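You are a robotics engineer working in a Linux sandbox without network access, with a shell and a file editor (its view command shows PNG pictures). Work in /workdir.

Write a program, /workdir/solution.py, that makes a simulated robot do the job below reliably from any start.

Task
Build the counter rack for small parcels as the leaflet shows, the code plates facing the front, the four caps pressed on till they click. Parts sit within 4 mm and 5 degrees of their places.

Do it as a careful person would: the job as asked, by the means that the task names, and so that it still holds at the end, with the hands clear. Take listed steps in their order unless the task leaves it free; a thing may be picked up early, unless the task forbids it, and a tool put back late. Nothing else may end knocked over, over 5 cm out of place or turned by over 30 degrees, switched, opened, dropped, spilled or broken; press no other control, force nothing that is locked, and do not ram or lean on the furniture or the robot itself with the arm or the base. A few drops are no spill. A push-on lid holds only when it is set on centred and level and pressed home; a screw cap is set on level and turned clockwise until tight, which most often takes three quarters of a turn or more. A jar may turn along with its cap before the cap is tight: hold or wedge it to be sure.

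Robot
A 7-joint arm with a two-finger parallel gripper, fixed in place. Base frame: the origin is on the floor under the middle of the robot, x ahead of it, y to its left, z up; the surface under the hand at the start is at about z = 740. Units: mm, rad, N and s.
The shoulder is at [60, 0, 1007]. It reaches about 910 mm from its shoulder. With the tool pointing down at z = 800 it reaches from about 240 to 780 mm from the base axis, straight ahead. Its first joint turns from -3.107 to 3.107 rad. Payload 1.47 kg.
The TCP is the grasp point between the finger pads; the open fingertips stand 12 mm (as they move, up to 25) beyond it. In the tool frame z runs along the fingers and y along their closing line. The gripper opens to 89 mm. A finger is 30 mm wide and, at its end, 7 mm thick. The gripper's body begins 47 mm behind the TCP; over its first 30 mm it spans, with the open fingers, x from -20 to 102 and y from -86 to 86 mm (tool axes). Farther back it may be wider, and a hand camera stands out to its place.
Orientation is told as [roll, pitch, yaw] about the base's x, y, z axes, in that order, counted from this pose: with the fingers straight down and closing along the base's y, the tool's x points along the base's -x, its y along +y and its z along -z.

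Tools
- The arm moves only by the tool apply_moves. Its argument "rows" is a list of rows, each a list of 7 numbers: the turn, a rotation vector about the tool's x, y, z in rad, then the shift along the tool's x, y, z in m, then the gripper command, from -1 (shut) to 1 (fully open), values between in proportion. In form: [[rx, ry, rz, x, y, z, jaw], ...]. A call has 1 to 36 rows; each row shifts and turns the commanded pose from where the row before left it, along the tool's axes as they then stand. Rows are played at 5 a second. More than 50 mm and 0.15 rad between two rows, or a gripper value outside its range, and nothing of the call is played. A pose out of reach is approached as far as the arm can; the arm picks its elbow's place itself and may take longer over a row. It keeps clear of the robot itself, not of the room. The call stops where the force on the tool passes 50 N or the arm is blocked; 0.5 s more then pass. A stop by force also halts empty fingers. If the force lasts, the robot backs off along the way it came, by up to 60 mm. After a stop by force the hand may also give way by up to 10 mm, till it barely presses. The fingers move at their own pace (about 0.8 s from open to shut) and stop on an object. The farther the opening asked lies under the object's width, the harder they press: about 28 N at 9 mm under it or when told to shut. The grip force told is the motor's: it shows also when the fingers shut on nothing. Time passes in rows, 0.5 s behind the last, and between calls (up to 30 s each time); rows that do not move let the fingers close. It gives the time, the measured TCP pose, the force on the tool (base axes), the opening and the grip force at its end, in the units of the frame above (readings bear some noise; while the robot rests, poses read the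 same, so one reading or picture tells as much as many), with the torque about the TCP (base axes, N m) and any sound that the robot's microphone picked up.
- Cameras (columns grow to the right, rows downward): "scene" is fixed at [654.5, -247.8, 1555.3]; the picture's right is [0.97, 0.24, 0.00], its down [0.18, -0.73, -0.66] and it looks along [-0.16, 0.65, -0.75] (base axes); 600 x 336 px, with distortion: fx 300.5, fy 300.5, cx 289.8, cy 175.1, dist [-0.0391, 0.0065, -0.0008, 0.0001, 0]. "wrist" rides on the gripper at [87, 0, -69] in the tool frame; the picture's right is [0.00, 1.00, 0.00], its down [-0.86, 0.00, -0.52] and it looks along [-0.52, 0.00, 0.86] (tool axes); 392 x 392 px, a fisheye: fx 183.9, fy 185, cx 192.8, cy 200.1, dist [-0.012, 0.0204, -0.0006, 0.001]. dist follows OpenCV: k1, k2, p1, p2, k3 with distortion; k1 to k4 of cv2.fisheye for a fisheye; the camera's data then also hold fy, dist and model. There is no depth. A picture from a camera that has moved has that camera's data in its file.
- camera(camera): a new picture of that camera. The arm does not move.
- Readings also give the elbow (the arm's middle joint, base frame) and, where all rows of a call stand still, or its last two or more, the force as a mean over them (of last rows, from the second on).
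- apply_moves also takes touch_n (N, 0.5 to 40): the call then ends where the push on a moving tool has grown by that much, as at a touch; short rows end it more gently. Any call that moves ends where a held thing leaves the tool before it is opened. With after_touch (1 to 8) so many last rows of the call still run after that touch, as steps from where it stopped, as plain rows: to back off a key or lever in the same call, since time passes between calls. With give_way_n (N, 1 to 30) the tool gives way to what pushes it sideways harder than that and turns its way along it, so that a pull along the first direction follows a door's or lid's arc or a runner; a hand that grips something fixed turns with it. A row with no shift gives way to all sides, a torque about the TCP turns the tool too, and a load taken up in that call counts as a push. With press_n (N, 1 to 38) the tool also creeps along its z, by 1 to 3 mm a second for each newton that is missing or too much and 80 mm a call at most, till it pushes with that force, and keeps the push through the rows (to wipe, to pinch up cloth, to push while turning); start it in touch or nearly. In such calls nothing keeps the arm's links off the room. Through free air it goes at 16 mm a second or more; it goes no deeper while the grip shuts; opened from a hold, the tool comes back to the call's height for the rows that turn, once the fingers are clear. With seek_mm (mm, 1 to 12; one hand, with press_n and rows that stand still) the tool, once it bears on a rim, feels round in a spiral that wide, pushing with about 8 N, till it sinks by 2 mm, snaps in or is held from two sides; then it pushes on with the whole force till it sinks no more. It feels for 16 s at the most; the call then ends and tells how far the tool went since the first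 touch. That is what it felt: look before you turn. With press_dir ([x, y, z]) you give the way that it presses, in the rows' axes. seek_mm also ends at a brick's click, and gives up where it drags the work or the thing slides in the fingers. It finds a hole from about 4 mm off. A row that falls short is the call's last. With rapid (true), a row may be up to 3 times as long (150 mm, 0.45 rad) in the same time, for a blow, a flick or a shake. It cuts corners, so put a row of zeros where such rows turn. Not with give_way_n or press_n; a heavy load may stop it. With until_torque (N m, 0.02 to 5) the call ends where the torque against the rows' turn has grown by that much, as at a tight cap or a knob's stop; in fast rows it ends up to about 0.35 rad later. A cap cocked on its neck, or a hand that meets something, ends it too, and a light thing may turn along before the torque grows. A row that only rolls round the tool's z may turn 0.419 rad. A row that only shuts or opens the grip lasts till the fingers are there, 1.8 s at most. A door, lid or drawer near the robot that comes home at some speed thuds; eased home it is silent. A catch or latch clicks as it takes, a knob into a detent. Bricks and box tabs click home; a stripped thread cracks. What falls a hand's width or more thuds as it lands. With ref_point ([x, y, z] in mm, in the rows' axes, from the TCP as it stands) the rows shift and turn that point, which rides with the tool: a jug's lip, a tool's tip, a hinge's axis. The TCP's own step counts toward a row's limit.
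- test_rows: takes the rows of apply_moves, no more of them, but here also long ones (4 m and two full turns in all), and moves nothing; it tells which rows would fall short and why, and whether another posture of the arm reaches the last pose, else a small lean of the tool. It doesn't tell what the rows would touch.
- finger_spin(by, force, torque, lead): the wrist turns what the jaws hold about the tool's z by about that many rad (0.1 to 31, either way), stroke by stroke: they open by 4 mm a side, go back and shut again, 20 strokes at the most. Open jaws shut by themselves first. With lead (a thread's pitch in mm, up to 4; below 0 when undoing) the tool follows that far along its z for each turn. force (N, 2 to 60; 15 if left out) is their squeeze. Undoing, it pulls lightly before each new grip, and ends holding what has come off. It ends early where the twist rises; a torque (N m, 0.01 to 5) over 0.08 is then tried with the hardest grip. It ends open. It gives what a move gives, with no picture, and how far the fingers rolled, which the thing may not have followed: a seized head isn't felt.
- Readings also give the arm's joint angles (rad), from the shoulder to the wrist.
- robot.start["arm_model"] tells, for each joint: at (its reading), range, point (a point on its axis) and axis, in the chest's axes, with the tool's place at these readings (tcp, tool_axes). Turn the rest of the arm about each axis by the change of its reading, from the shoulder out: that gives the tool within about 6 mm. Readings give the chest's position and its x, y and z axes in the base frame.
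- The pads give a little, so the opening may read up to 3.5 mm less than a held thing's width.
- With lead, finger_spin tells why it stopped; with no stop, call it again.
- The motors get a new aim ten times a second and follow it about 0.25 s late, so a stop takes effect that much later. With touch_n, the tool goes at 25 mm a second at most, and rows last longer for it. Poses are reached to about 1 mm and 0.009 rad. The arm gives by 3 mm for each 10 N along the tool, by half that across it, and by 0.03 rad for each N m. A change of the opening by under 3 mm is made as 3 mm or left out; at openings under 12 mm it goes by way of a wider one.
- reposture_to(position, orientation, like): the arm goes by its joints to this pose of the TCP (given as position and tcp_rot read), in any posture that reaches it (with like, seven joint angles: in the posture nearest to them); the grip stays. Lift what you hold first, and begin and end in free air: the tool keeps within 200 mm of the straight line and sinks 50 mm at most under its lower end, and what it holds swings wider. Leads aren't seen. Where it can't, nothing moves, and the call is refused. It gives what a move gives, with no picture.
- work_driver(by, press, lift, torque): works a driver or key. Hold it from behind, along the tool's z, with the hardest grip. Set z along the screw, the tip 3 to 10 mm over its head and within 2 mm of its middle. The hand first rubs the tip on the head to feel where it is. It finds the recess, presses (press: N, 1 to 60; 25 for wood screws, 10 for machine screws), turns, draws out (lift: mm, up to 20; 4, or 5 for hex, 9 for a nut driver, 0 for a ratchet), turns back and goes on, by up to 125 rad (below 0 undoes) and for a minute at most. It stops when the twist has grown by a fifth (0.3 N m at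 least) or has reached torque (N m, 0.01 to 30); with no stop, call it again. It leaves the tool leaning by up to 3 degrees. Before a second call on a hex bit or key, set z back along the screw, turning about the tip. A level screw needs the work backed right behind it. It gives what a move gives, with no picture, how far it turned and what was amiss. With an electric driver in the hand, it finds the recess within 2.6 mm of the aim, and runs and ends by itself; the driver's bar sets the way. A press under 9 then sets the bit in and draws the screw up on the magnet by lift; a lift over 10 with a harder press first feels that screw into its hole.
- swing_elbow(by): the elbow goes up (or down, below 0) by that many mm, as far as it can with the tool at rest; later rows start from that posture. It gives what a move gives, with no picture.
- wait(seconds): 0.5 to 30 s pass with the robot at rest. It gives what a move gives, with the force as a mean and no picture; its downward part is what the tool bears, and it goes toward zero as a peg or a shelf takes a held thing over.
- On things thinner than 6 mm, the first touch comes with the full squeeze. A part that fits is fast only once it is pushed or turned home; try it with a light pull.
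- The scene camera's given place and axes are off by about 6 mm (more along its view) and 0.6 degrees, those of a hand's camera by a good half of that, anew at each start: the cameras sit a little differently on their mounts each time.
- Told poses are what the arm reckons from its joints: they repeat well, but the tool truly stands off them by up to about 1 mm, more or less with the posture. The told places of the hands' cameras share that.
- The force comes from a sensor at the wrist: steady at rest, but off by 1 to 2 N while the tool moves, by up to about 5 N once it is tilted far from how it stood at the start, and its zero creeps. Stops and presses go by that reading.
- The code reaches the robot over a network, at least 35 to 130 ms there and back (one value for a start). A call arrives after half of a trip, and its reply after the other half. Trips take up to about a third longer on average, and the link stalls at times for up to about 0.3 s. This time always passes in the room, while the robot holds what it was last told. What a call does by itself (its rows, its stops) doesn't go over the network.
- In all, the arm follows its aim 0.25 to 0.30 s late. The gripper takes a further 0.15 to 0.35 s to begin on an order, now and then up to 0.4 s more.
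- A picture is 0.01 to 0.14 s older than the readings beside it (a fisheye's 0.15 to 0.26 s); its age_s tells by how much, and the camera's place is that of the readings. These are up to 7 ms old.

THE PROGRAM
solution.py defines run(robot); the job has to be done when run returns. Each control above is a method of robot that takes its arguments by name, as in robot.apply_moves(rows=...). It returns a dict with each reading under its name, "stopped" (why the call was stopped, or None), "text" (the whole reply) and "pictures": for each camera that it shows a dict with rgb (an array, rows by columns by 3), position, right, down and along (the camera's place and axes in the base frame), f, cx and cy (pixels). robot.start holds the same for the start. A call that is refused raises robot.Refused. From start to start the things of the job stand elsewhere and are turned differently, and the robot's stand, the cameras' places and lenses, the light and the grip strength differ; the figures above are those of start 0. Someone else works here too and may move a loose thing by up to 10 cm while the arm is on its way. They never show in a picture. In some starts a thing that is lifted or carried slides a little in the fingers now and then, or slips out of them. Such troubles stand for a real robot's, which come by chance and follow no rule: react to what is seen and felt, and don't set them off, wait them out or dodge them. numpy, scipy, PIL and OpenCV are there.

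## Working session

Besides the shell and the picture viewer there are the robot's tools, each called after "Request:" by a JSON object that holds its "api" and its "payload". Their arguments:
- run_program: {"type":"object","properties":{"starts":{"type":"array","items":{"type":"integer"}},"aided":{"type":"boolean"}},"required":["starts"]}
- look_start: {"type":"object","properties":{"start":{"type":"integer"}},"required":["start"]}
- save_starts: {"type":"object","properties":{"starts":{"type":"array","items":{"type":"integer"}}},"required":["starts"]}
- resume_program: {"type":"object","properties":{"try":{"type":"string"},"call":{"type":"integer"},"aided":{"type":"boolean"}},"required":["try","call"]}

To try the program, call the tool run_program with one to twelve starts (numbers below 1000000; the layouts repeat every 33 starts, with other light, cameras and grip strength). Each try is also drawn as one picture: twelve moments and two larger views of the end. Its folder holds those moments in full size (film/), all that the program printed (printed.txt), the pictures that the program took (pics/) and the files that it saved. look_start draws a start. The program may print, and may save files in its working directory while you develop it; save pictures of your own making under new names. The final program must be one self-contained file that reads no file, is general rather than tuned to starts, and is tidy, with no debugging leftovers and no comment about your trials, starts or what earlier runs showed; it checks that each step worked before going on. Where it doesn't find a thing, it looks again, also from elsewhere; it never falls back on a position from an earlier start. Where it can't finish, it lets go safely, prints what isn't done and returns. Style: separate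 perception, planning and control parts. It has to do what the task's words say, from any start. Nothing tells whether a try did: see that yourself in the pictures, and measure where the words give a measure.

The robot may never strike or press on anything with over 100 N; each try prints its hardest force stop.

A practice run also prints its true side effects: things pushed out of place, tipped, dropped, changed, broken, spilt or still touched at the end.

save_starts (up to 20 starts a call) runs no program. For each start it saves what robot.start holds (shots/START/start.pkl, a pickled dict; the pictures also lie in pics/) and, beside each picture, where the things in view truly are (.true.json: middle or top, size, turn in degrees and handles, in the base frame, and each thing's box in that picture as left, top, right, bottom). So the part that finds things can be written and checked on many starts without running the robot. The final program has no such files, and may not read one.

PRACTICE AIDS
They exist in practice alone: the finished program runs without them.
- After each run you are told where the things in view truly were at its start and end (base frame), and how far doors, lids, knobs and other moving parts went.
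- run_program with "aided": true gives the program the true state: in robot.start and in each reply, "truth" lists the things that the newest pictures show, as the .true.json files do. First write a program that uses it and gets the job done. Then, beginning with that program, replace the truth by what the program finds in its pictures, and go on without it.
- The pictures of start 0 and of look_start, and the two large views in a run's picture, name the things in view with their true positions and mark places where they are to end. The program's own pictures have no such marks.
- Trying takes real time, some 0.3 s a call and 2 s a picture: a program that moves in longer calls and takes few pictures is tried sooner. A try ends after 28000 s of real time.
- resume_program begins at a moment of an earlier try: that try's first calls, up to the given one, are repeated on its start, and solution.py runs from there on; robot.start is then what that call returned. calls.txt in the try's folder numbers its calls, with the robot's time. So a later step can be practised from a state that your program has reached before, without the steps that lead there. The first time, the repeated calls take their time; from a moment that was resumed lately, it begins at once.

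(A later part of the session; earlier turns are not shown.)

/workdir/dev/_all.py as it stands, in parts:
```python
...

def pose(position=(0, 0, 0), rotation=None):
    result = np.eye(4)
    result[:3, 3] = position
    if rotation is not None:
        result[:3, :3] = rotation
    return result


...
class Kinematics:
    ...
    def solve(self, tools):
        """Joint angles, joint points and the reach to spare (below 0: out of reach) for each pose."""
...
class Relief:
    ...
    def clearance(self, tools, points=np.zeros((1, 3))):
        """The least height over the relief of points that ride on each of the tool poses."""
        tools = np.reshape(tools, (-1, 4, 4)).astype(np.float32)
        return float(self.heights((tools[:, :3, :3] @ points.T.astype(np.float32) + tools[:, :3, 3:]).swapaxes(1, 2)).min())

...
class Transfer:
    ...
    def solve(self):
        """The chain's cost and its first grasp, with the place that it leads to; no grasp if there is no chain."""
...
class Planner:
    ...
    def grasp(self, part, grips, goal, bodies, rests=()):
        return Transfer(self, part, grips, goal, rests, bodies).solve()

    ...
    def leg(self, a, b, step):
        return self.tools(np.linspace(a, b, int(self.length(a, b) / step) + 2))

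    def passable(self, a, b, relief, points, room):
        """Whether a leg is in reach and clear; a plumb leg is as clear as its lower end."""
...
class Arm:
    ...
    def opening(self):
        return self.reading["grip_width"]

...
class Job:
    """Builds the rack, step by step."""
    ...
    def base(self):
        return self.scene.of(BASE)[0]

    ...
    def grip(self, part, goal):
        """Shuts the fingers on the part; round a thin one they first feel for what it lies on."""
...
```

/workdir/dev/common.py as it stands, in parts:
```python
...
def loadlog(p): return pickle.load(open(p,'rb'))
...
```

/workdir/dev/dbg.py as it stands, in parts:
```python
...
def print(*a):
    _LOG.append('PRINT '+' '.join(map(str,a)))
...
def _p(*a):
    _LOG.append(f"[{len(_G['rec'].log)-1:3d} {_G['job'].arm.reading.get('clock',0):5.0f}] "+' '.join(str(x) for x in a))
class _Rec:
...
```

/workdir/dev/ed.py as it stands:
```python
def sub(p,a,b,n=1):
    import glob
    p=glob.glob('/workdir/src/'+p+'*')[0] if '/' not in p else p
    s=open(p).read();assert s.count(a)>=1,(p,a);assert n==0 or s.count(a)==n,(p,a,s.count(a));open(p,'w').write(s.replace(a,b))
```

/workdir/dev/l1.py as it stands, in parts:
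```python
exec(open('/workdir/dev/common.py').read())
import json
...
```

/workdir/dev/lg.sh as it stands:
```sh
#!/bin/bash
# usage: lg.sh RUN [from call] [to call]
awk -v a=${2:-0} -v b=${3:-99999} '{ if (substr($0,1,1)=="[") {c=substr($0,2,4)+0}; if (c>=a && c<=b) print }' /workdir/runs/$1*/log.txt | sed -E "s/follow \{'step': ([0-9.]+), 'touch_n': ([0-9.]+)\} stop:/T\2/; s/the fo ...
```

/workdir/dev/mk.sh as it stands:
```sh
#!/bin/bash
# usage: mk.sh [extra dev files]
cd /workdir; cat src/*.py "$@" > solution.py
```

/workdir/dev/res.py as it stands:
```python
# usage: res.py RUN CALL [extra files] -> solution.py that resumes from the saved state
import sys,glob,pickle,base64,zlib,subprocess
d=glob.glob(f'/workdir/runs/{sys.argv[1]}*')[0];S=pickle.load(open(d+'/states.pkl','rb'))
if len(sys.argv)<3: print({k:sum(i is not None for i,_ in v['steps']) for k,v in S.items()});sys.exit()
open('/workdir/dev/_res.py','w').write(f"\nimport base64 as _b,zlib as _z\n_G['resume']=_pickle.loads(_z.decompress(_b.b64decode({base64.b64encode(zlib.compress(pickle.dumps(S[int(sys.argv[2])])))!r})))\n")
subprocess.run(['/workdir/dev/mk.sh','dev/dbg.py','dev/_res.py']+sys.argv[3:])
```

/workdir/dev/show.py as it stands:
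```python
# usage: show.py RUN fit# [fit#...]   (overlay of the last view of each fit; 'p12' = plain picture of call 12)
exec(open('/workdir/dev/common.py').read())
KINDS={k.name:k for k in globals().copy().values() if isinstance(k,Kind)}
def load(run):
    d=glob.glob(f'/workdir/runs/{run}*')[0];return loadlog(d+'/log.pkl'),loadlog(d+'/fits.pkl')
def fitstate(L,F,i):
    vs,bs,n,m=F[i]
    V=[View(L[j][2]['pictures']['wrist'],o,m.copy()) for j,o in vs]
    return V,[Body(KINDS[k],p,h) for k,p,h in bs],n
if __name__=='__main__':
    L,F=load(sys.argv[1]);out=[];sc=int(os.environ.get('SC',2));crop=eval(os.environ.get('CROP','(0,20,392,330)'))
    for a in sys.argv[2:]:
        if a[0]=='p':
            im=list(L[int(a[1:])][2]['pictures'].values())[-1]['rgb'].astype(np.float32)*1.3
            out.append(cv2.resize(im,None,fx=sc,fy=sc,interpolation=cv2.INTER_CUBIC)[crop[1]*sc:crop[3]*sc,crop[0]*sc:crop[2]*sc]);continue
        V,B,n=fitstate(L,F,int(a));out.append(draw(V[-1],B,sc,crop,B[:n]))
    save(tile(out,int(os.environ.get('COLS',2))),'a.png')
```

```bash
cd /workdir && grep -n "TROUBLE\|hunt#\|EXAMINED\|SLID\|GRASP purple\|SEATED purple" runs/021_start5/log.txt | cut -c1-260; echo; grep -n "TROUBLE\|hunt#\|EXAMINED\|SLID" runs/021_start8/log.txt | cut -c1-260 | head -50; echo;  grep -n "TROUBLE\|hunt#\|EXAMINED\|SLID" runs/021_start4/log.txt | cut -c1-260; ls runs/021_start5
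```

```text
7:[ 28    77]   fit#1 held green code plate SLID 11.9 tell 0.65 (0.2 -0.0 11.9 | 0.0 1.0 -0.0)
26:[ 47   108]   fit#10 held divider SLID 3.5 tell 0.83 (0.5 0.1 3.5 | 0.0 -0.4 0.0)
105:[132   249]   fit#43 held post SLID 25.5 tell 0.64 (-0.9 0.1 25.5 | -0.0 -0.0 0.0)
189:[213   410] GRASP purple code plate at [ 0.  0. 36.] out [0. 0. 1.] w 3.9 tilt 0 slant 0 depth 9 open 26 -> step
192:[219   421] TROUBLE the purple code plate slipped out of the fingers
194:[230   436]   hunt#0 purple code plate r 220 1.00 [633.  97. 765.] up[ 0.   0.5 -0.8]; 0.97 [633.  97. 765.] up[-0.   0.5  0.9]; 0.73 [634.  98. 765.] up[0.  0.4 0.9]
195:[238   466]   hunt#1 purple code plate r 57 1.07 [634.  98. 763.] up[ 0.   0.6 -0.8]; 0.94 [632.  96. 763.] up[0.  0.4 0.9]; 0.87 [632.  96. 764.] up[ 0.   0.4 -0.9]
196:[238   466]   EXAMINED 1.10 [633.  98. 763.] up[ 0.   0.5 -0.8]
199:[240   480] GRASP purple code plate at [ 0.   1.9 18. ] out [0. 1. 0.] w 64 tilt 40 slant 17 depth 2.7 open 86 -> table[414. 219. 742.] up[0. 1. 0.]
213:[259   511] GRASP purple code plate at [ 0.   1.9 24. ] out [0. 1. 0.] w 64 tilt -30 slant 30 depth 2.7 open 86 -> tray[639. 101. 745.] up[-0. -0.  1.]
229:[278   545] GRASP purple code plate at [ 0.  0. 36.] out [0. 0. 1.] w 3.9 tilt 0 slant 0 depth 9 open 26 -> step
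246:[294   575] SEATED purple code plate (-1.3 0.4 0.9 | 0.0 -0.1 -0.1)
255:[303   595]   fit#109 held divider SLID 3.1 tell 0.84 (0.0 0.0 3.1 | -0.0 -0.0 0.0)

47:[ 75   158] TROUBLE the divider slipped out of the fingers
49:[ 86   174]   hunt#0 divider r 220 0.97 [694. 211. 770.] up[0. 0. 1.]; 0.91 [694. 212. 769.] up[-0. -0.  1.]; 0.89 [694. 211. 768.] up[-0.1 -0.   1. ]
50:[ 94   204]   hunt#1 divider r 75 1.15 [695. 212. 768.] up[-0.2 -0.  -1. ]; 1.13 [695. 212. 768.] up[-0.2 -0.  -1. ]; 1.09 [695. 212. 768.] up[-0.2  0.   1. ]
51:[ 94   204]   EXAMINED 1.11 [695. 212. 768.] up[-0.2 -0.  -1. ]
57:[101   225]   fit#19 held divider SLID 3.0 tell 0.45 (-1.9 -0.1 2.4 | 0.0 0.1 -0.0)
68:[111   243] TROUBLE the divider does not sit where it was put
70:[122   258]   hunt#2 divider r 220 0.92 [670. 233. 796.] up[ 0.2 -1.  -0. ]; 0.90 [670. 233. 797.] up[ 0.1 -1.  -0. ]; 0.88 [667. 235. 797.] up[-0.1 -1.   0. ]
71:[130   288]   hunt#3 divider r 75 1.20 [667. 234. 795.] up[ 0.2 -1.   0. ]; 1.13 [668. 234. 795.] up[-0.2 -1.  -0. ]; 1.13 [668. 234. 795.] up[ 0.2 -1.   0. ]
72:[130   288]   EXAMINED 1.20 [667. 234. 795.] up[ 0.2 -1.   0. ]
111:[174   374]   fit#40 held post SLID 25.3 tell 0.56 (-0.9 0.0 25.3 | -0.0 0.8 0.0)
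364:[421   836] TROUBLE the cap slipped out of the fingers
366:[422   837] TROUBLE there is no free way for the arm
368:[423   840] TROUBLE there is no free way for the arm
370:[424   841] TROUBLE there is no free way for the arm
372:[425   843] TROUBLE there is no free way for the arm
374:[426   845] TROUBLE there is no free way for the arm
376:[427   847] TROUBLE there is no free way for the arm
378:[428   848] TROUBLE there is no free way for the arm
380:[429   850] TROUBLE there is no free way for the arm
382:[430   852] TROUBLE there is no free way for the arm
384:[431   854] TROUBLE there is no free way for the arm
386:[432   856] TROUBLE there is no free way for the arm
388:[433   857] TROUBLE there is no free way for the arm
390:[434   859] TROUBLE there is no free way for the arm
392:[435   861] TROUBLE there is no free way for the arm
394:[436   862] TROUBLE there is no free way for the arm
396:[438   865] TROUBLE there is no free way for the arm

27:[ 48   111]   fit#10 held divider SLID 5.4 tell 0.73 (-0.1 0.1 5.4 | 0.0 -0.3 -0.0)
318:[338   642] TROUBLE the cap did not come between the fingers
320:[349   658]   hunt#0 cap r 220 0.95 [543.  48. 752.] up[-1.  -0.   0.2]; 0.95 [543.  48. 752.] up[-1.  -0.1  0.2]; 0.95 [543.  47. 752.] up[-0.9  0.1 -0.4]
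322:[358   693]   hunt#1 cap r 38 1.41 [542.  47. 749.] up[ 0. -0.  1.]; 1.40 [542.  47. 749.] up[-0.  0.  1.]; 1.39 [542.  47. 749.] up[-0. -0.  1.]
323:[358   693]   EXAMINED 1.40 [542.  47. 749.] up[ 0.  -0.1  1. ]
calls.txt
film
film.png
fits.pkl
hunts.pkl
log.pkl
log.txt
pics
printed.txt
solution.py
states.pkl
```

```bash
cd /workdir && W=190 dev/lg.sh 021_start5 210 296 | grep -v "T3\|T4"; grep -n camera runs/021_start5/calls.txt | awk -F'[: ]+' '$2>=210 && $2<=296' | cut -c1-50 | tr '\n' ';'
```

```text
[211 404] fit#82 shelf panel 0.77 (-0.2 -0.6 0.3 | 0.2 -0.1 0); base 0.79 (0.1 0 0 | 0 0 0);
[211 404] SEATED shelf panel (-0.9 0 1.2 | 0.3 -0.1 0)
[213 410] fit#83 purple code plate 0.80 (-0.2 -1.0 0 | 0.1 -0.2 0);
[213 410] GRASP purple code plate at [ 0. 0. 36.] out [0. 0. 1.] w 3.9 tilt 0 slant 0 depth 9 open 26 -> step
[215 413] T5 None left (0 0.2 0.5 | -0.2 0 0.1) F [ 0.2 -0.4 0.7] w 25.8 
[217 417] T10 row 3:he held thing left th left (-0.2 -0.1 0.1 | -0.1 0 0) F [ 0.1 -0.4 0.5] w 0 
[219 421] TROUBLE the purple code plate slipped out of the fingers
PRINT Looking again: the purple code plate slipped out of the fingers.
[230 436] hunt#0 purple code plate r 220 1.00 [633. 97. 765.] up[ 0. 0.5 -0.8]; 0.97 [633. 97. 765.] up[-0. 0.5 0.9]; 0.73 [634. 98. 765.] up[0. 0.4 0.9]
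[238 466] hunt#1 purple code plate r 57 1.07 [634. 98. 763.] up[ 0. 0.6 -0.8]; 0.94 [632. 96. 763.] up[0. 0.4 0.9]; 0.87 [632. 96. 764.] up[ 0. 0.4 -0.9]
[238 466] EXAMINED 1.10 [633. 98. 763.] up[ 0. 0.5 -0.8]
[238 466] SURVEY base 488,416,761 -46/0; leaflet 635,525,872 -48/0; tray 656,191,748 -45/0; stand 341,605,754 135/0; green c 435,365,774 -46/0; wire ba 66,648,766 50/0; cap 556,24,747 144/0;
[240 480] fit#84 purple code plate 0.89 (-0.9 0.3 0 | 0 0 -1.0);
[240 480] GRASP purple code plate at [ 0. 1.9 18. ] out [0. 1. 0.] w 64 tilt 40 slant 17 depth 2.7 open 86 -> table[414. 219. 742.] up[0. 1. 0.]
[242 483] T5 None left (-0.5 0.4 0.5 | 0 0 -0.1) F [0.1 0.7 0.8] w 85.5 
[246 491] T10 None left (-0.1 -0.1 -0.1 | 0 0 0) F [0.1 0.6 0.4] w 63.8 
[247 491] fit#85 held purple code plate slid -0.8 tell 0.81 (-0.6 0 -0.7 | 0 0 0)
[247 491] TOOK purple code plate w 63.8 F [0.1 0.6 0.4] q [ 0.1 -0.4]
[249 497] fit#86 held purple code plate slid -0.1 tell 0.65 (0.4 0.1 0.2 | 0 0 0)
[252 499] fit#87 held purple code plate slid -1.1 tell 0.72 (0.7 0 -0.8 | 0 -0.1 0)
[254 502] LOWER purple code plate True height 3.3 q [0.3 2.5] 
[257 505] fit#88 purple code plate 0.89 (-0.4 -0.1 0 | 0 0 -0.5);
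[259 511] fit#89 purple code plate 0.63 (-0.2 0.8 0 | 0 0 0.3);
[259 511] GRASP purple code plate at [ 0. 1.9 24. ] out [0. 1. 0.] w 64 tilt -30 slant 30 depth 2.7 open 86 -> tray[639. 101. 745.] up[-0. -0. 1.]
[261 514] T5 None left (0.4 0 -0.6 | -0.1 -0.2 -0.4) F [0.4 0.3 0.3] w 85.9 
[265 523] T10 None left (0.5 -0.2 0.1 | 0 0 0) F [0.2 0.2 0. ] w 63.8 
[266 523] fit#90 held purple code plate slid -0.1 tell 0.60 (0.9 0 -0.7 | 0 -0.4 0)
[266 523] TOOK purple code plate w 63.8 F [0.2 0.2 0. ] q [0. 0.6]
[268 529] fit#91 tray 0.68 (-0.8 -0.6 0.7 | 0 0 0.1);
[268 529] fit#92 held purple code plate slid 0.1 tell 0.54 (-0.3 0 -0.2 | 0 -0.1 0)
[271 532] fit#93 tray 0.72 (0 0 0.4 | 0 0 0);
[271 532] fit#94 held purple code plate slid -0.1 tell 0.69 (0.1 0 0 | -0.1 0 0.1)
[273 536] LOWER purple code plate True height 1.3 q [ 0.3 -2.8] 
[276 539] fit#95 purple code plate 0.63 (0.6 0.8 0 | -0.1 0 -0.1);
[278 545] fit#96 purple code plate 0.77 (0.2 -1.0 0 | 0 0 0.1);
[278 545] GRASP purple code plate at [ 0. 0. 36.] out [0. 0. 1.] w 3.9 tilt 0 slant 0 depth 9 open 26 -> step
[280 548] T5 None left (-0.1 0.6 0.3 | 0.2 0.1 0.2) F [-0.3 -0.5 0.3] w 26.2 
[282 552] T10 None left (-0.1 0.2 0.1 | 0.1 0 -0.3) F [-0.1 -0.2 0.2] w 4.2 
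[283 552] fit#97 held purple code plate slid -0.4 tell 0.50 (-0.3 0 -0.4 | 0 0 0)
[283 552] TOOK purple code plate w 4.2 F [-0.1 -0.2 0.2] q [-1. 0.5]
[284 554] ELBOW -0.255
[286 562] fit#98 base 0.67 (-0.8 0.2 0.1 | 0 0 0.1);
[286 562] fit#99 front beam 0.75 (-0.5 -0.2 -0.2 | -0.4 0.1 0);
[286 562] fit#100 held purple code plate slid 0.2 tell 0.50 (0.1 0 0.2 | 0 0 0)
[289 566] fit#101 base 0.70 (0 0.1 0 | 0.1 0.1 0);
[289 566] fit#102 front beam 0.74 (0 -0.2 0.1 | -0.3 -0.1 -0.1);
[289 566] fit#103 held purple code plate slid 0.1 tell 0.43 (-0.1 0 0.1 | 0 0 0)
[291 572] LOWER purple code plate True height 0.9 q [ 0.3 -1.5] 
[294 575] fit#104 purple code plate 0.51 (0 -0.2 -0.1 | 0 0 0.1); base 0.70 (0 0 -0.1 | 0 0.1 0);
[294 575] SEATED purple code plate (-1.3 0.4 0.9 | 0 -0.1 -0.1)
[296 582] fit#105 divider 0.59 (-0.5 0.9 0 | -0.2 0.3 1.0);
[296 582] GRASP divider at [ 0. 0. 46.] out [0. 0. 1.] w 3.1 tilt 0 slant 0 depth 31 open 25 -> step
211:211 404.3 s camera;213:213 410.2 s camera;222:222 425.3 s camera;224:224 428.1 s camera;226:226 431.0 s camera;228:228 433.6 s camera;230:230 436.2 s camera;232:232 455.4 s camera;234:234 459.1 s camera;236:236 463.0 s camera;238:238 466.7 s camera;240:240 479.9 s camera;247:247 491.4 s camera;249:249 496.7 s camera;252:252 499.6 s camera;257:257 505.5 s camera;259:259 510.9 s camera;266:266 522.7 s camera;268:268 529.2 s camera;271:271 532.2 s camera;276:276 539.5 s camera;278:278 545.5 s camera;283:283 552.4 s camera;286:286 562.2 s camera;289:289 566.5 s camera;294:294 575.3 s camera;296:296 581.8 s camera;
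```

```bash
cd /workdir && SC=3 COLS=4 CROP="(110,90,280,260)" python dev/show.py 021_start5 p232 p234 p236 p238 p240 p247 p257 p259 p266 p276 p283 p294
```

```text
(no output)
```

View /workdir/dev/a.png

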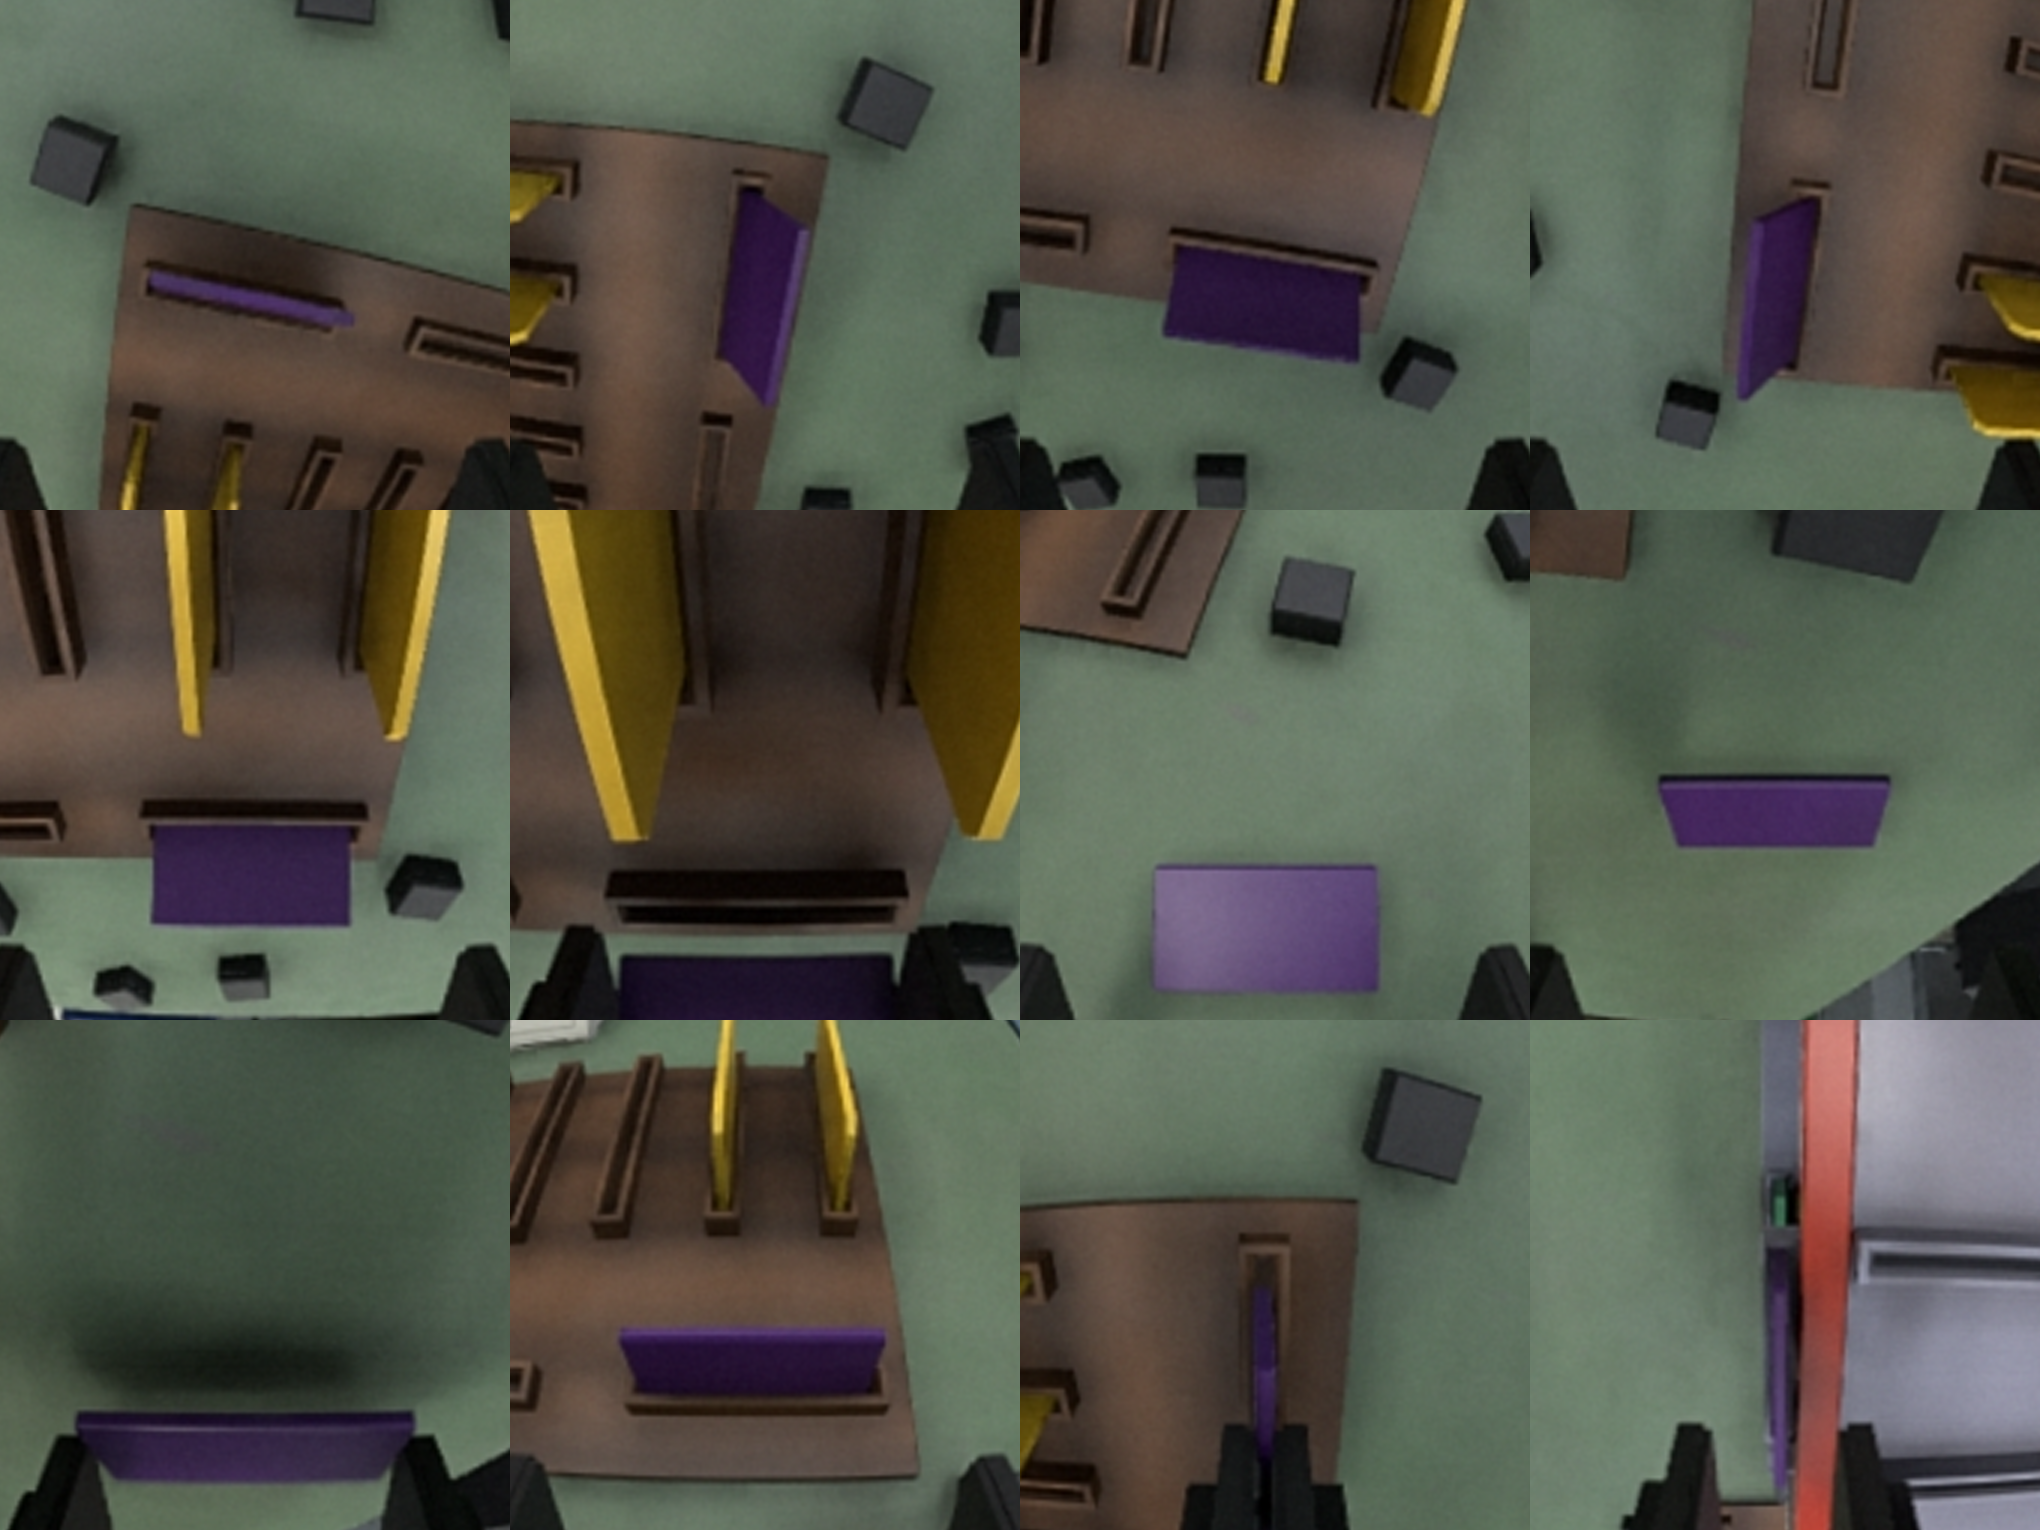

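```bash
cd /workdir && W=190 dev/lg.sh 021_start8 412 424; tail -32 runs/021_start8/calls.txt | head -16 | cut -c1-200; W=190 dev/lg.sh 021_start8 72 150 | grep -v "T3\|T4\|T5"; W=190 dev/lg.sh 021_start4 325 340
```

```text
[413 821] fit#157 cap 0.72 (2.3 0.6 0 | 0 0 -0.1);
[413 821] GRASP cap at [ 0. 0. 14.5] out [0. 0. 1.] w 23 tilt 10 slant 10 depth 11.5 open 45 -> step
[415 824] T5 None left (0.1 -0.6 0 | 0.1 0.1 0.3) F [0.2 0.4 0.1] w 44.4 
[417 828] T10 None left (0 0.3 -0.4 | 0 0 0.1) F [0.2 0.4 0. ] w 23.2 
[418 828] fit#158 held cap slid 0.5 tell 0.66 (-0.1 0.1 0.5 | 0 0 0)
[418 828] TOOK cap w 23.2 F [0.2 0.4 0. ] q [-0.3 -0.5]
[419 832] follow {} stop: row 17the held thing left t left (8.4 0.2 -50.6 | 0 0 0.1) F [ 0.5 0.5 -0.1] w 0 thud
[421 836] TROUBLE the cap slipped out of the fingers
PRINT Looking again: the cap slipped out of the fingers.
[422 837] TROUBLE there is no free way for the arm
PRINT Looking again: there is no free way for the arm.
[423 840] TROUBLE there is no free way for the arm
PRINT Looking again: there is no free way for the arm.
[424 841] TROUBLE there is no free way for the arm
PRINT Looking again: there is no free way for the arm.
407 809.1 s apply_moves
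408 812.1 s apply_moves
409 814.1 s apply_moves
410 815.5 s apply_moves
411 815.5 s camera
412 820.9 s apply_moves
413 820.9 s camera
414 822.1 s apply_moves
415 823.8 s apply_moves
416 826.0 s apply_moves
417 827.5 s apply_moves
418 827.5 s camera
419 831.6 s apply_moves
420 833.8 s apply_moves
421 836.2 s apply_moves
422 837.3 s apply_moves
[ 72 152] fit#17 held divider slid -0.1 tell 0.73 (0.5 0.4 -0.1 | 0 0 0.1)
[ 72 152] TOOK divider w 2.9 F [ 0.4 -0.1 -0.5] q [ 0.1 -0.4]
[ 73 154] follow {} stop: row 6:he held thing left th left (-6.5 208.1 -60.5 | 0.7 0.3 1.5) F [-0.1 0.3 0. ] w 0 
[ 75 158] TROUBLE the divider slipped out of the fingers
PRINT Looking again: the divider slipped out of the fingers.
[ 86 174] hunt#0 divider r 220 0.97 [694. 211. 770.] up[0. 0. 1.]; 0.91 [694. 212. 769.] up[-0. -0. 1.]; 0.89 [694. 211. 768.] up[-0.1 -0. 1. ]
[ 94 204] hunt#1 divider r 75 1.15 [695. 212. 768.] up[-0.2 -0. -1. ]; 1.13 [695. 212. 768.] up[-0.2 -0. -1. ]; 1.09 [695. 212. 768.] up[-0.2 0. 1. ]
[ 94 204] EXAMINED 1.11 [695. 212. 768.] up[-0.2 -0. -1. ]
[ 94 204] SURVEY base 542,375,763 -43/0; leaflet 688,521,872 -45/0; tray 693,156,747 -45/0; stand 379,571,754 135/0; green c 491,322,775 -43/0; purple 677,65,763 -45/0; shelf p 215,490,765 4
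[ 96 217] fit#18 divider 0.83 (-3.7 -1.4 0 | 0 0 0.6);
[ 96 217] GRASP divider at [0. 0. 0.] out [-0. -0. -1.] w 3.1 tilt 40 slant 41 depth 20 open 25 -> tray[649. 224. 795.] up[ 0. -1. -0.]
[100 225] T10 None left (0.2 -0.1 -0.8 | 0.1 0.1 0) F [ 1.5 0.6 -0.5] w 2.9 
[101 225] fit#19 held divider SLID 3.0 tell 0.45 (-1.9 -0.1 2.4 | 0 0.1 0)
[101 225] TOOK divider w 2.9 F [ 1.5 0.6 -0.5] q [ 0.6 -1.2]
[103 233] fit#20 tray 0.61 (-3.1 0.2 0.4 | 0 0 0.2);
[103 233] fit#21 held divider slid 2.5 tell 0.85 (2.5 0.1 0.9 | 0 -0.3 0)
[106 236] fit#22 tray 0.60 (-0.1 0.1 0.1 | 0 0 0.1);
[106 236] fit#23 held divider slid 0 tell 0.93 (0.2 0.1 -0.2 | 0 0 0)
[108 240] LOWER divider True height -0.1 q [-0.1 0.8] 
[111 243] fit#24 divider 05 (-2.7 2.1 0 | 0 0 21.2);
[111 243] TROUBLE the divider does not sit where it was put
PRINT Looking again: the divider does not sit where it was put.
[122 258] hunt#2 divider r 220 0.92 [670. 233. 796.] up[ 0.2 -1. -0. ]; 0.90 [670. 233. 797.] up[ 0.1 -1. -0. ]; 0.88 [667. 235. 797.] up[-0.1 -1. 0. ]
[130 288] hunt#3 divider r 75 1.20 [667. 234. 795.] up[ 0.2 -1. 0. ]; 1.13 [668. 234. 795.] up[-0.2 -1. -0. ]; 1.13 [668. 234. 795.] up[ 0.2 -1. 0. ]
[130 288] EXAMINED 1.20 [667. 234. 795.] up[ 0.2 -1. 0. ]
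[130 288] SURVEY base 542,376,762 -43/0; leaflet 688,523,872 -45/0; tray 694,157,748 -45/0; stand 379,572,754 135/0; green c 491,322,775 -43/0; purple 677,66,763 -45/0; shelf p 215,490,765 4
[133 306] fit#25 divider 0.66 (0.8 1.3 0 | 0 0 -1.6);
[133 306] GRASP divider at [ 0. 0. 46.] out [0. 0. 1.] w 3.1 tilt 40 slant 51 depth 31 open 25 -> step
[137 314] T10 None left (0.6 0 0.4 | 0.1 -0.1 0.1) F [ 1.9 0.7 -1. ] w 2.9 
[138 314] fit#26 held divider slid -0.2 tell 0.80 (-0.2 0.1 -0.1 | 0 0 0)
[138 314] TOOK divider w 2.9 F [ 1.9 0.7 -1. ] q [0.3 1.1]
[141 323] fit#27 base 0.75 (-2.2 -1.1 -0.4 | 0 0.1 0.1);
[141 323] fit#28 held divider slid 0 tell 0.86 (-0.1 0.2 0 | 0 0 0)
[144 326] fit#29 base 0.77 (-0.2 0 -0.2 | 0 0.1 0);
[144 326] fit#30 held divider slid 0 tell 0.84 (0.1 0.2 0 | 0 0 0)
[146 329] LOWER divider True height 1.9 q [0.2 0.1] 
[149 334] fit#31 divider 0.59 (-0.1 0.3 0.1 | 0 0 0); base 0.65 (-0.4 0 -0.2 | 0 0 0);
[149 334] SEATED divider (0.3 0.3 0.3 | 0 0 0)
[325 617] fit#142 base 0.78 (-0.5 -0.1 -0.3 | 0 0.1 0);
[325 617] fit#143 post 0.62 (0.2 0.1 0 | 0 -0.1 0);
[325 617] fit#144 held cap slid 0 tell 0.41 (0.1 0.1 0 | 0 0 0)
[326 620] T4 None left (-0.4 -0.3 -0.1 | -0.3 0 0.1) F [ 0.3 -0.2 -0.1] w 23.1 
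[327 622] T3 row 6:he force on the tool left (0.3 0.2 -8.9 | 0.1 0.4 0) F [-0.2 0. 1.1] w 23.1 
[328 625] T22 row 11(2.8 0.2 -25.9 | -0.3 0.4 0.1) F [-1.1 -1.1 1.6] w 23.1 snap
[328 625] LOWER cap True height 0.9 q [ 0.1 -0.3] snap
[331 628] fit#145 cap 0.73 (0.4 0.4 0.5 | 0 0 0); base 0.77 (-0.2 0.1 -0.3 | 0 0 0);
[331 628] SEATED cap (-0.9 0 1.2 | 0 -0.1 0)
[333 633] fit#146 cap 0.72 (3.9 1.3 0 | 0 0 -0.8);
[333 633] GRASP cap at [ 0. 0. 14.5] out [0. 0. 1.] w 23 tilt 10 slant 10 depth 11.5 open 45 -> step
[335 636] T5 None left (0.7 0.1 -0.1 | -0.1 -0.1 0) F [0.1 0. 0.1] w 44.4 
[338 642] TROUBLE the cap did not come between the fingers
PRINT Looking again: the cap did not come between the fingers.
```

```bash
cd /workdir && python - <<'E'
exec(open('/workdir/dev/common.py').read())
L=loadlog('runs/021_start8/log.pkl')
for i in range(414,426):
    n,k,r=L[i]
    print(i,n,len(k.get('rows',[])),{a:b for a,b in k.items() if a!='rows'},r['position'],r['tcp_rot'],r['grip_width'],r['force'],r['stopped'],r['text'][:150].replace('\n',' | '))
E
ls runs/021_start8/film
```

```text
414 apply_moves 3 {} [636.7, -84.8, 789.3] [-0.002, 0.176, -3.07] 44.4 [0.4, 0.4, 0.0] None clock: 822.1 | position: [636.7, -84.8, 789.3] | tcp_rot: [-0.002, 0.176, -3.07] | force: [0.4, 0.4, 0.0] | ft_torque: [-0.04, 0.05, -0.01] | grip_width: 44.4 | f
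415 apply_moves 5 {'touch_n': 5} [640.1, -84.4, 770.3] [-0.002, 0.176, -3.079] 44.4 [0.2, 0.4, 0.1] None clock: 823.8 | position: [640.1, -84.4, 770.3] | tcp_rot: [-0.002, 0.176, -3.079] | force: [0.2, 0.4, 0.1] | ft_torque: [-0.05, 0.02, -0.01] | grip_width: 44.4 | 
416 apply_moves 5 {} [640.1, -84.4, 770.4] [-0.002, 0.176, -3.079] 23.2 [0.2, 0.5, 0.2] None clock: 826.0 | position: [640.1, -84.4, 770.4] | tcp_rot: [-0.002, 0.176, -3.079] | force: [0.2, 0.5, 0.2] | mean force: [0.31, 0.31, 0.1] | ft_torque: [-0.06, 
417 apply_moves 3 {'touch_n': 10} [640.0, -84.9, 788.7] [-0.002, 0.176, -3.079] 23.2 [0.2, 0.4, 0.0] None clock: 827.5 | position: [640.0, -84.9, 788.7] | tcp_rot: [-0.002, 0.176, -3.079] | force: [0.2, 0.4, 0.0] | ft_torque: [-0.05, 0.01, -0.02] | grip_width: 23.2 | 
00_0s.png
01_42s.png
02_87s.png
03_110s.png
04_140s.png
05_194s.png
06_277s.png
07_360s.png
08_446s.png
09_555s.png
10_726s.png
11_865s.pngTraceback (most recent call last):
  File "<stdin>", line 5, in <module>
KeyError: 'position'
```

```bash
cd /workdir && python - <<'E'
exec(open('/workdir/dev/common.py').read())
L=loadlog('runs/021_start8/log.pkl')
for i in range(419,425):
    n,k,r=L[i]
    if 'position' in r: print(i,n,len(k.get('rows',[])),r['position'],r['tcp_rot'],r['grip_width'],r['force'],r['joint angles'],r['stopped'])
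L=loadlog('runs/021_start4/log.pkl')
for i in range(333,340):
    n,k,r=L[i]
    if 'position' in r: print(i,n,len(k.get('rows',[])),r['position'],r['tcp_rot'],r['grip_width'],r['force'],r['finger_force'],r['stopped'],r['text'][-200:])
E
python dev/res.py 021_start8 | tail -c 300; cat dev/t_plan.py
```

```text
419 apply_moves 21 [649.8, 354.8, 1034.7] [0.0, 0.169, -2.319] 0.0 [0.5, 0.5, -0.1] [0.534, 0.702, -0.021, 0.894, 0.065, 1.386, -0.309] stopped in row 17: the held thing left the tool; the commanded pose is now the measured one
420 apply_moves 5 [650.0, 354.6, 1034.8] [-0.002, 0.169, -2.319] 44.7 [0.8, 0.3, 0.1] [0.534, 0.702, -0.021, 0.894, 0.065, 1.386, -0.309] None
421 apply_moves 6 [649.2, 353.4, 1083.7] [0.002, 0.173, -2.316] 44.7 [0.4, 0.5, 0.2] [0.567, 0.932, -0.243, 0.346, 0.26, 1.707, -0.332] None
422 apply_moves 2 [649.2, 353.3, 1083.6] [0.002, 0.173, -2.316] 44.7 [0.5, 0.7, 0.1] [0.567, 0.932, -0.243, 0.347, 0.26, 1.707, -0.332] None
423 apply_moves 2 [649.2, 353.3, 1083.6] [0.002, 0.173, -2.316] 88.7 [0.6, 0.6, 0.1] [0.567, 0.932, -0.243, 0.347, 0.26, 1.707, -0.332] None
424 apply_moves 2 [649.2, 353.3, 1083.6] [0.002, 0.173, -2.316] 88.7 [0.4, 0.6, 0.1] [0.567, 0.932, -0.243, 0.347, 0.26, 1.707, -0.332] None
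334 apply_moves 3 [485.1, 108.0, 789.5] [0.002, 0.171, -2.869] 44.4 [0.3, -0.2, 0.3] 0.0 None 0.304, -0.023]
elbow: [152.9, 22.9, 1289.0]
joints allow a turn about the tool's z of: [3.84, -3.84]
chest position: [0.0, -0.0, 1007.0]
chest axes: [[1.0, 0.0, 0.0], [0.0, 1.0, 0.0], [0.0, 0.0, 1.0]]
335 apply_moves 5 [489.0, 108.9, 770.5] [0.002, 0.173, -2.869] 44.4 [0.1, 0.0, 0.1] 0.1 None  0.25, -0.021]
elbow: [170.9, 27.0, 1281.9]
joints allow a turn about the tool's z of: [3.84, -3.84]
chest position: [0.0, -0.0, 1007.0]
chest axes: [[1.0, 0.0, 0.0], [0.0, 1.0, 0.0], [0.0, 0.0, 1.0]]
336 apply_moves 5 [488.8, 108.9, 770.5] [0.002, 0.173, -2.869] 0.0 [0.0, -0.3, 0.1] 21.7 None  0.25, -0.021]
elbow: [170.9, 27.0, 1281.9]
joints allow a turn about the tool's z of: [3.84, -3.84]
chest position: [0.0, -0.0, 1007.0]
chest axes: [[1.0, 0.0, 0.0], [0.0, 1.0, 0.0], [0.0, 0.0, 1.0]]
337 apply_moves 5 [488.8, 108.9, 770.5] [0.002, 0.173, -2.869] 44.7 [0.1, 0.1, 0.3] 0.0 None  0.25, -0.021]
elbow: [170.9, 27.0, 1281.9]
joints allow a turn about the tool's z of: [3.84, -3.84]
chest position: [0.0, -0.0, 1007.0]
chest axes: [[1.0, 0.0, 0.0], [0.0, 1.0, 0.0], [0.0, 0.0, 1.0]]
338 apply_moves 5 [481.9, 106.7, 806.7] [-0.007, 0.176, -2.871] 44.7 [-0.1, -0.2, 0.2] 0.1 None 347, -0.047]
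elbow: [137.0, 18.9, 1293.9]
joints allow a turn about the tool's z of: [3.142, -3.142]
chest position: [0.0, -0.0, 1007.0]
chest axes: [[1.0, 0.0, 0.0], [0.0, 1.0, 0.0], [0.0, 0.0, 1.0]]
339 apply_moves 2 [481.7, 106.7, 806.5] [-0.005, 0.176, -2.871] 44.7 [-0.2, 0.0, 0.2] 0.0 None 346, -0.047]
elbow: [137.0, 18.9, 1293.9]
joints allow a turn about the tool's z of: [3.142, -3.142]
chest position: [0.0, -0.0, 1007.0]
chest axes: [[1.0, 0.0, 0.0], [0.0, 1.0, 0.0], [0.0, 0.0, 1.0]]
, 112: 2, 149: 3, 167: 4, 184: 5, 201: 6, 218: 7, 235: 8, 252: 9, 269: 10, 286: 11, 303: 12, 320: 13, 337: 14, 355: 15, 374: 16, 392: 17, 411: 18, 422: 18, 423: 18, 424: 18, 425: 18, 426: 18, 427: 18, 428: 18, 429: 18, 430: 18, 431: 18, 432: 18, 433: 18, 434: 18, 435: 18, 436: 18, 437: 18, 438: 18}
exec(open('/workdir/dev/show.py').read().split("if __name__")[0])
def world(run,call=None):
    d=glob.glob(f'/workdir/runs/{run}*')[0];L=loadlog(d+'/log.pkl');S=loadlog(d+'/states.pkl');S=S[call or max(S)]
    sc=Scene();B=sc.bodies=[Body(KINDS[n],p) for n,p,_ in S['bodies']]
    for b,(_,_,c) in zip(B,S['bodies']):b.carrier=None if c is None else B[c]
    steps=leaflet_steps(sc.of(BASE)[0])
    for t,(i,y) in zip(steps,S['steps']):t.part,t.symmetry=(None if i is None else B[i]),y
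    cams=[i for i in range(len(L)) if L[i][0]=='camera'][:5]
    sc.table=TopMap([View(L[i][2]['pictures']['wrist'],89,S['mount']) for i in cams]).table
    P=Planner(Kinematics(L[0][2]));return sc,steps,P,Layout(P,sc)
def chain(P,lay,sc,part,step):
    t=time.time();R=lay.rests(part);t1=time.time();T=Transfer(P,part,part.kind.grips+part.kind.handles,step,R,sc.bodies);c,g=T.solve()
    out=[]
    for a,i,b in T.chain()[1]:
        g=T.grasps[i];pl=T.stops[b][0];sl=lambda k:round(np.degrees(np.arccos(-(T.poses[k]@g.tool)[2,2])))
        out.append(f"w{g.grip.width:.0f} {sl(a)}>{sl(b)} {'GOAL' if pl is step else pl.holder.kind.name if pl.holder else 'table'}{np.round(T.poses[b][2,:3]).astype(int)}")
    print(part.kind.name,np.round(part.pose[2,:3],1),'cost %.1f'%c,'%.1f+%.1fs'%(t1-t,time.time()-t1),len(R),len(T.reach_tested),len(T.openings),' | '.join(out))
if __name__=='__main__':
  d=glob.glob('/workdir/runs/019_start4*')[0];S=loadlog(d+'/states.pkl');keys=sorted(S)
  rng=np.random.default_rng(1)
  for n in (1,4,11,12,16):
    sc,steps,P,lay=world('019_start4',keys[n-1]);step=steps[n]
    part=[b for b in sc.of(step.kind) if b.carrier is not step.holder][0]
    t=time.time();c,g=P.grasp(part,part.kind.grips,step,sc.bodies);print('nominal',part.kind.name,round(c,2),round(time.time()-t,2),np.degrees(g.tilt),g.depth,g.opening,g.release)
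    part.carrier=None;pl=lay.table_places(part,sc.bodies)
    for k in range(3):
        p=pl[rng.integers(len(pl))];part.pose=p.target
        if part.kind is CAP and k==2:part.pose=flat_pose(*part.middle[:2],754.5)@pose(rotation=turn(X*np.pi))
        chain(P,lay,sc,part,step)
```

```bash
cd /workdir && cat > dev/drop.py <<'E'

# ---- forced drops (practice only) ----
_DROP=globals().get('_DROP',dict(p=0.35,kinds=None,seed=0))
_D=dict(armed=False,seen=set())
_travel=Job.travel
def _trav(s,goal,room=None):
    n=len(s.open_steps)
    if s.held and s.grasp.place in s.steps and n not in _D['seen']:
        _D['seen'].add(n)
        rng=_D.setdefault('rng',np.random.default_rng(int(abs(s.base.pose[0,3])/7)+_DROP['seed']))
        if rng.random()<_DROP['p'] and (not _DROP['kinds'] or any(k in s.held.kind.name for k in _DROP['kinds'])):_D['armed']=True
    try:return _travel(s,goal,room)
    finally:_D['armed']=False
Job.travel=_trav
_ga=_Rec.__getattr__
def _ga2(s,name):
    f=_ga(s,name)
    if name!='apply_moves' or not _D['armed']:return f
    def call(rows,**kw):
        _D['armed']=False;j=_G['job'];k=int(_D['rng'].integers(0,max(1,len(rows)-3)))
        rows=[list(r) for r in rows[:k+3]]
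        for r in rows[k:]:r[6]=float(np.clip(2*(j.grasp.grip.width+10)/89-1,-1,1))
        f(rows=rows,**kw);r=dict(f(rows=[[0]*6+[rows[-1][6]]]*2+[[0]*6+[-1]]*5))
        r['stopped']='the held thing left the tool';_p('FORCED DROP',j.held.kind.name,np.array(r['position']))
        return r
    return call
_Rec.__getattr__=_ga2
E
cat src/50_*; python - <<'E'
import sys; sys.path.insert(0,'/workdir/dev')
from ed import sub
sub('60','''        return spare.min() > 2 and np.abs(joints[:, 6]).max() < 2.95 and relief.clearance(np.eye(4), forearm) > 60''',
'''        roll = np.abs(joints[:, 6])
        return (spare.min() > min(2, spare[0] - 3) and roll.max() < max(2.95, roll[0] + 0.05)
                and relief.clearance(np.eye(4), forearm) > 60)''')
E
```

```text
# ======================================================================================
# Planning: the arm's reach
# ======================================================================================


class Kinematics:
    """The arm's joints for tool poses, with the elbow up and in the arm's upright plane."""

    FREE = [0, 1, 3, 4, 5, 6]

    def __init__(self, start):
        model = start["arm_model"]
        chest = pose(start["chest position"], np.array(start["chest axes"]).T)
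        self.rest, self.limits = np.array(model["at"]), np.array(model["range"])
        self.points = apply(chest, model["point"])
        self.axes = unit(np.array(model["axis"]) @ chest[:3, :3].T)
        self.tool = chest @ pose(model["tcp"], Rotation.from_matrix(np.array(model["tool_axes"]).T).as_matrix())
        self.shoulder = self.points[1]
        self.span = np.linalg.norm(self.points[[3, 4]] - self.points[[1, 3]], axis=1).sum()

    def forward(self, joints):
        """Tool poses, joint points and joint axes for rows of joint angles."""
        count = len(joints)
        frame = np.tile(np.eye(4), (count, 1, 1))
        points, axes = np.zeros((2, count, 7, 3))
        for i, (point, axis) in enumerate(zip(self.points, self.axes)):
            points[:, i], axes[:, i] = frame[:, :3] @ np.r_[point, 1], frame[:, :3, :3] @ axis
            step = np.tile(np.eye(4), (count, 1, 1))
            step[:, :3, :3] = turn(np.outer(joints[:, i] - self.rest[i], axis))
            step[:, :3, 3] = point - step[:, :3, :3] @ point
            frame = frame @ step
        return frame @ self.tool, points, axes

    def bearing(self, tool):
        return np.arctan2(tool[..., 1, 3] - self.shoulder[1], tool[..., 0, 3] - self.shoulder[0])

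    def solve(self, tools):
        """Joint angles, joint points and the reach to spare (below 0: out of reach) for each pose."""
        tools = np.asarray(tools)
        joints = np.tile([0, 0.3, 0, 1.6, 0, 1.2, 0], (len(tools), 1))
        joints[:, 0] = self.bearing(tools)
        joints[:, 6] = joints[:, 0] - np.arctan2(-tools[:, 0, 1], tools[:, 1, 1]) - np.pi
        for _ in range(30):
            reached, points, axes = self.forward(joints)
            miss = np.c_[(tools - reached)[:, :3, 3] / 300,
                         turn_vector(tools[:, :3, :3] @ reached[:, :3, :3].transpose(0, 2, 1))]
            if np.abs(miss).max() < 1e-4:
                break
            slopes = np.concatenate([np.cross(axes, reached[:, None, :3, 3] - points) / 300, axes], 2)[:, self.FREE]
            normal = slopes @ slopes.transpose(0, 2, 1) + 1e-3 * np.eye(6)
            step = np.linalg.solve(normal, slopes @ miss[..., None])[..., 0]
            joints[:, self.FREE] += step * np.minimum(1, 0.4 / (np.abs(step).max(1, keepdims=True) + 1e-9))
            joints[:, 3] = joints[:, 3].clip(0.45)
        joints[:, 6] = (joints[:, 6] + np.pi) % (2 * np.pi) - np.pi
        spare = self.span - np.linalg.norm(points[:, 4] - self.shoulder, axis=1)
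        allowed = ((joints > self.limits[:, 0] + 0.04) & (joints < self.limits[:, 1] - 0.04)).all(1)
        return joints, points, np.where(allowed & (np.abs(miss).max(1) < 2e-3), spare, -1.0)
```

```bash
cd /workdir && python - <<'E'
import sys; sys.path.insert(0,'/workdir/dev')
from ed import sub
sub('60','''    def passable(self, a, b, relief, points, room):
        """Whether a leg is in reach and clear; a plumb leg is as clear as its lower end."""''',
'''    def passable(self, a, b, relief, points, room, start):
        """Whether a leg is clear, and in reach once away from the start; a plumb leg is as clear as its lower end."""''')
sub('60','''        joints, links, spare = self.kinematics.solve(self.leg(a, b, 60))
''','''        tools = self.leg(a, b, 60)
        joints, links, spare = self.kinematics.solve(tools)
''')
sub('60','''        roll = np.abs(joints[:, 6])
        return (spare.min() > min(2, spare[0] - 3) and roll.max() < max(2.95, roll[0] + 0.05)
                and relief.clearance(np.eye(4), forearm) > 60)''',
'''        allowed = (spare > 2) & (np.abs(joints[:, 6]) < 2.95) | (np.abs(tools - start).max((1, 2)) < 1)
        return allowed.all() and relief.clearance(np.eye(4), forearm) > 60''')
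sub('60','''self.passable(ends[side], via, relief, points, room))''','''self.passable(ends[side], via, relief, points, room, start))''')
sub('60','''self.passable(vias[0][i], vias[1][j], relief, points, room):''','''self.passable(vias[0][i], vias[1][j], relief, points, room, start):''')
E
python dev/res.py 021_start8 422
```

```text
(no output)
```

Request:
{"api": "resume_program", "payload": {"try": "021_start8", "call": 422}}

```text
start 8: the program crashed; ended at 837 s after 0 calls; force stops 0; side effects: none; picture: runs/022_start8/film.png
truly, at the start (base frame, mm): rack base middle [549.0, 387.0, 762.0], turned -43.0 degrees; rack post middle [378.0, 609.0, 833.0], turned -45.0 degrees; rack post middle [415.0, 572.0, 833.0], turned -45.0 degrees; rack post middle [339.0, 569.0, 833.0], turned -45.0 degrees; rack post middle [375.0, 532.0, 833.0], turned -45.0 degrees; front beam middle [350.0, 221.0, 753.0], turned -35.0 degrees; rear beam middle [362.0, 338.0, 753.0], turned 142.0 degrees; shelf panel middle [214.0, 489.0, 764.0], turned 45.0 degrees; wire back middle [210.0, 641.0, 766.0], turned 34.0 degrees; shelf divider middle [663.0, 242.0, 768.0], turned -45.0 degrees; shelf divider middle [692.0, 214.0, 768.0], turned -45.0 degrees; shelf divider middle [720.0, 185.0, 768.0], turned -45.0 degrees; shelf divider middle [748.0, 157.0, 768.0], turned -45.0 degrees; shelf divider middle [776.0, 129.0, 768.0], turned -45.0 degrees; code plate middle [602.0, 141.0, 763.0], turned -45.0 degrees; code plate middle [675.0, 67.0, 763.0], turned -45.0 degrees
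truly, at the end (base frame, mm): rack base middle [540.0, 376.0, 762.0], turned -43.0 degrees; rack post middle [673.0, 336.0, 843.0], turned -44.0 degrees; rack post middle [490.0, 506.0, 843.0], turned -43.0 degrees; rack post middle [589.0, 245.0, 843.0], turned -43.0 degrees; rack post middle [406.0, 416.0, 843.0], turned -43.0 degrees; front beam middle [496.0, 329.0, 853.0], turned -43.0 degrees; rear beam middle [582.0, 421.0, 853.0], turned 137.0 degrees; shelf panel middle [540.0, 376.0, 865.0], turned -43.0 degrees; wire back middle [582.0, 421.0, 892.0], turned -43.0 degrees; shelf divider middle [499.0, 414.0, 779.0], turned -43.0 degrees; shelf divider middle [540.0, 377.0, 779.0], turned -43.0 degrees; shelf divider middle [580.0, 337.0, 779.0], turned -43.0 degrees; shelf divider middle [512.0, 402.0, 887.0], turned -43.0 degrees; shelf divider middle [568.0, 350.0, 887.0], turned -43.0 degrees; code plate middle [489.0, 322.0, 774.0], turned -43.0 degrees; code plate middle [491.0, 323.0, 861.0], turned -43.0 degrees
EXC KeyError('wrist')
Traceback (most recent call last):
  File "solution.py", line 2278, in run
    _pr('seated',sum(bool(s.part) for s in j.steps),'calls',len(rec.log),'cpu',round(_time.process_time()-t),'troubles',_G.get('troubles',[])[:12])
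                                           ^^^^^^^
AttributeError: 'Job' object has no attribute 'steps'
```

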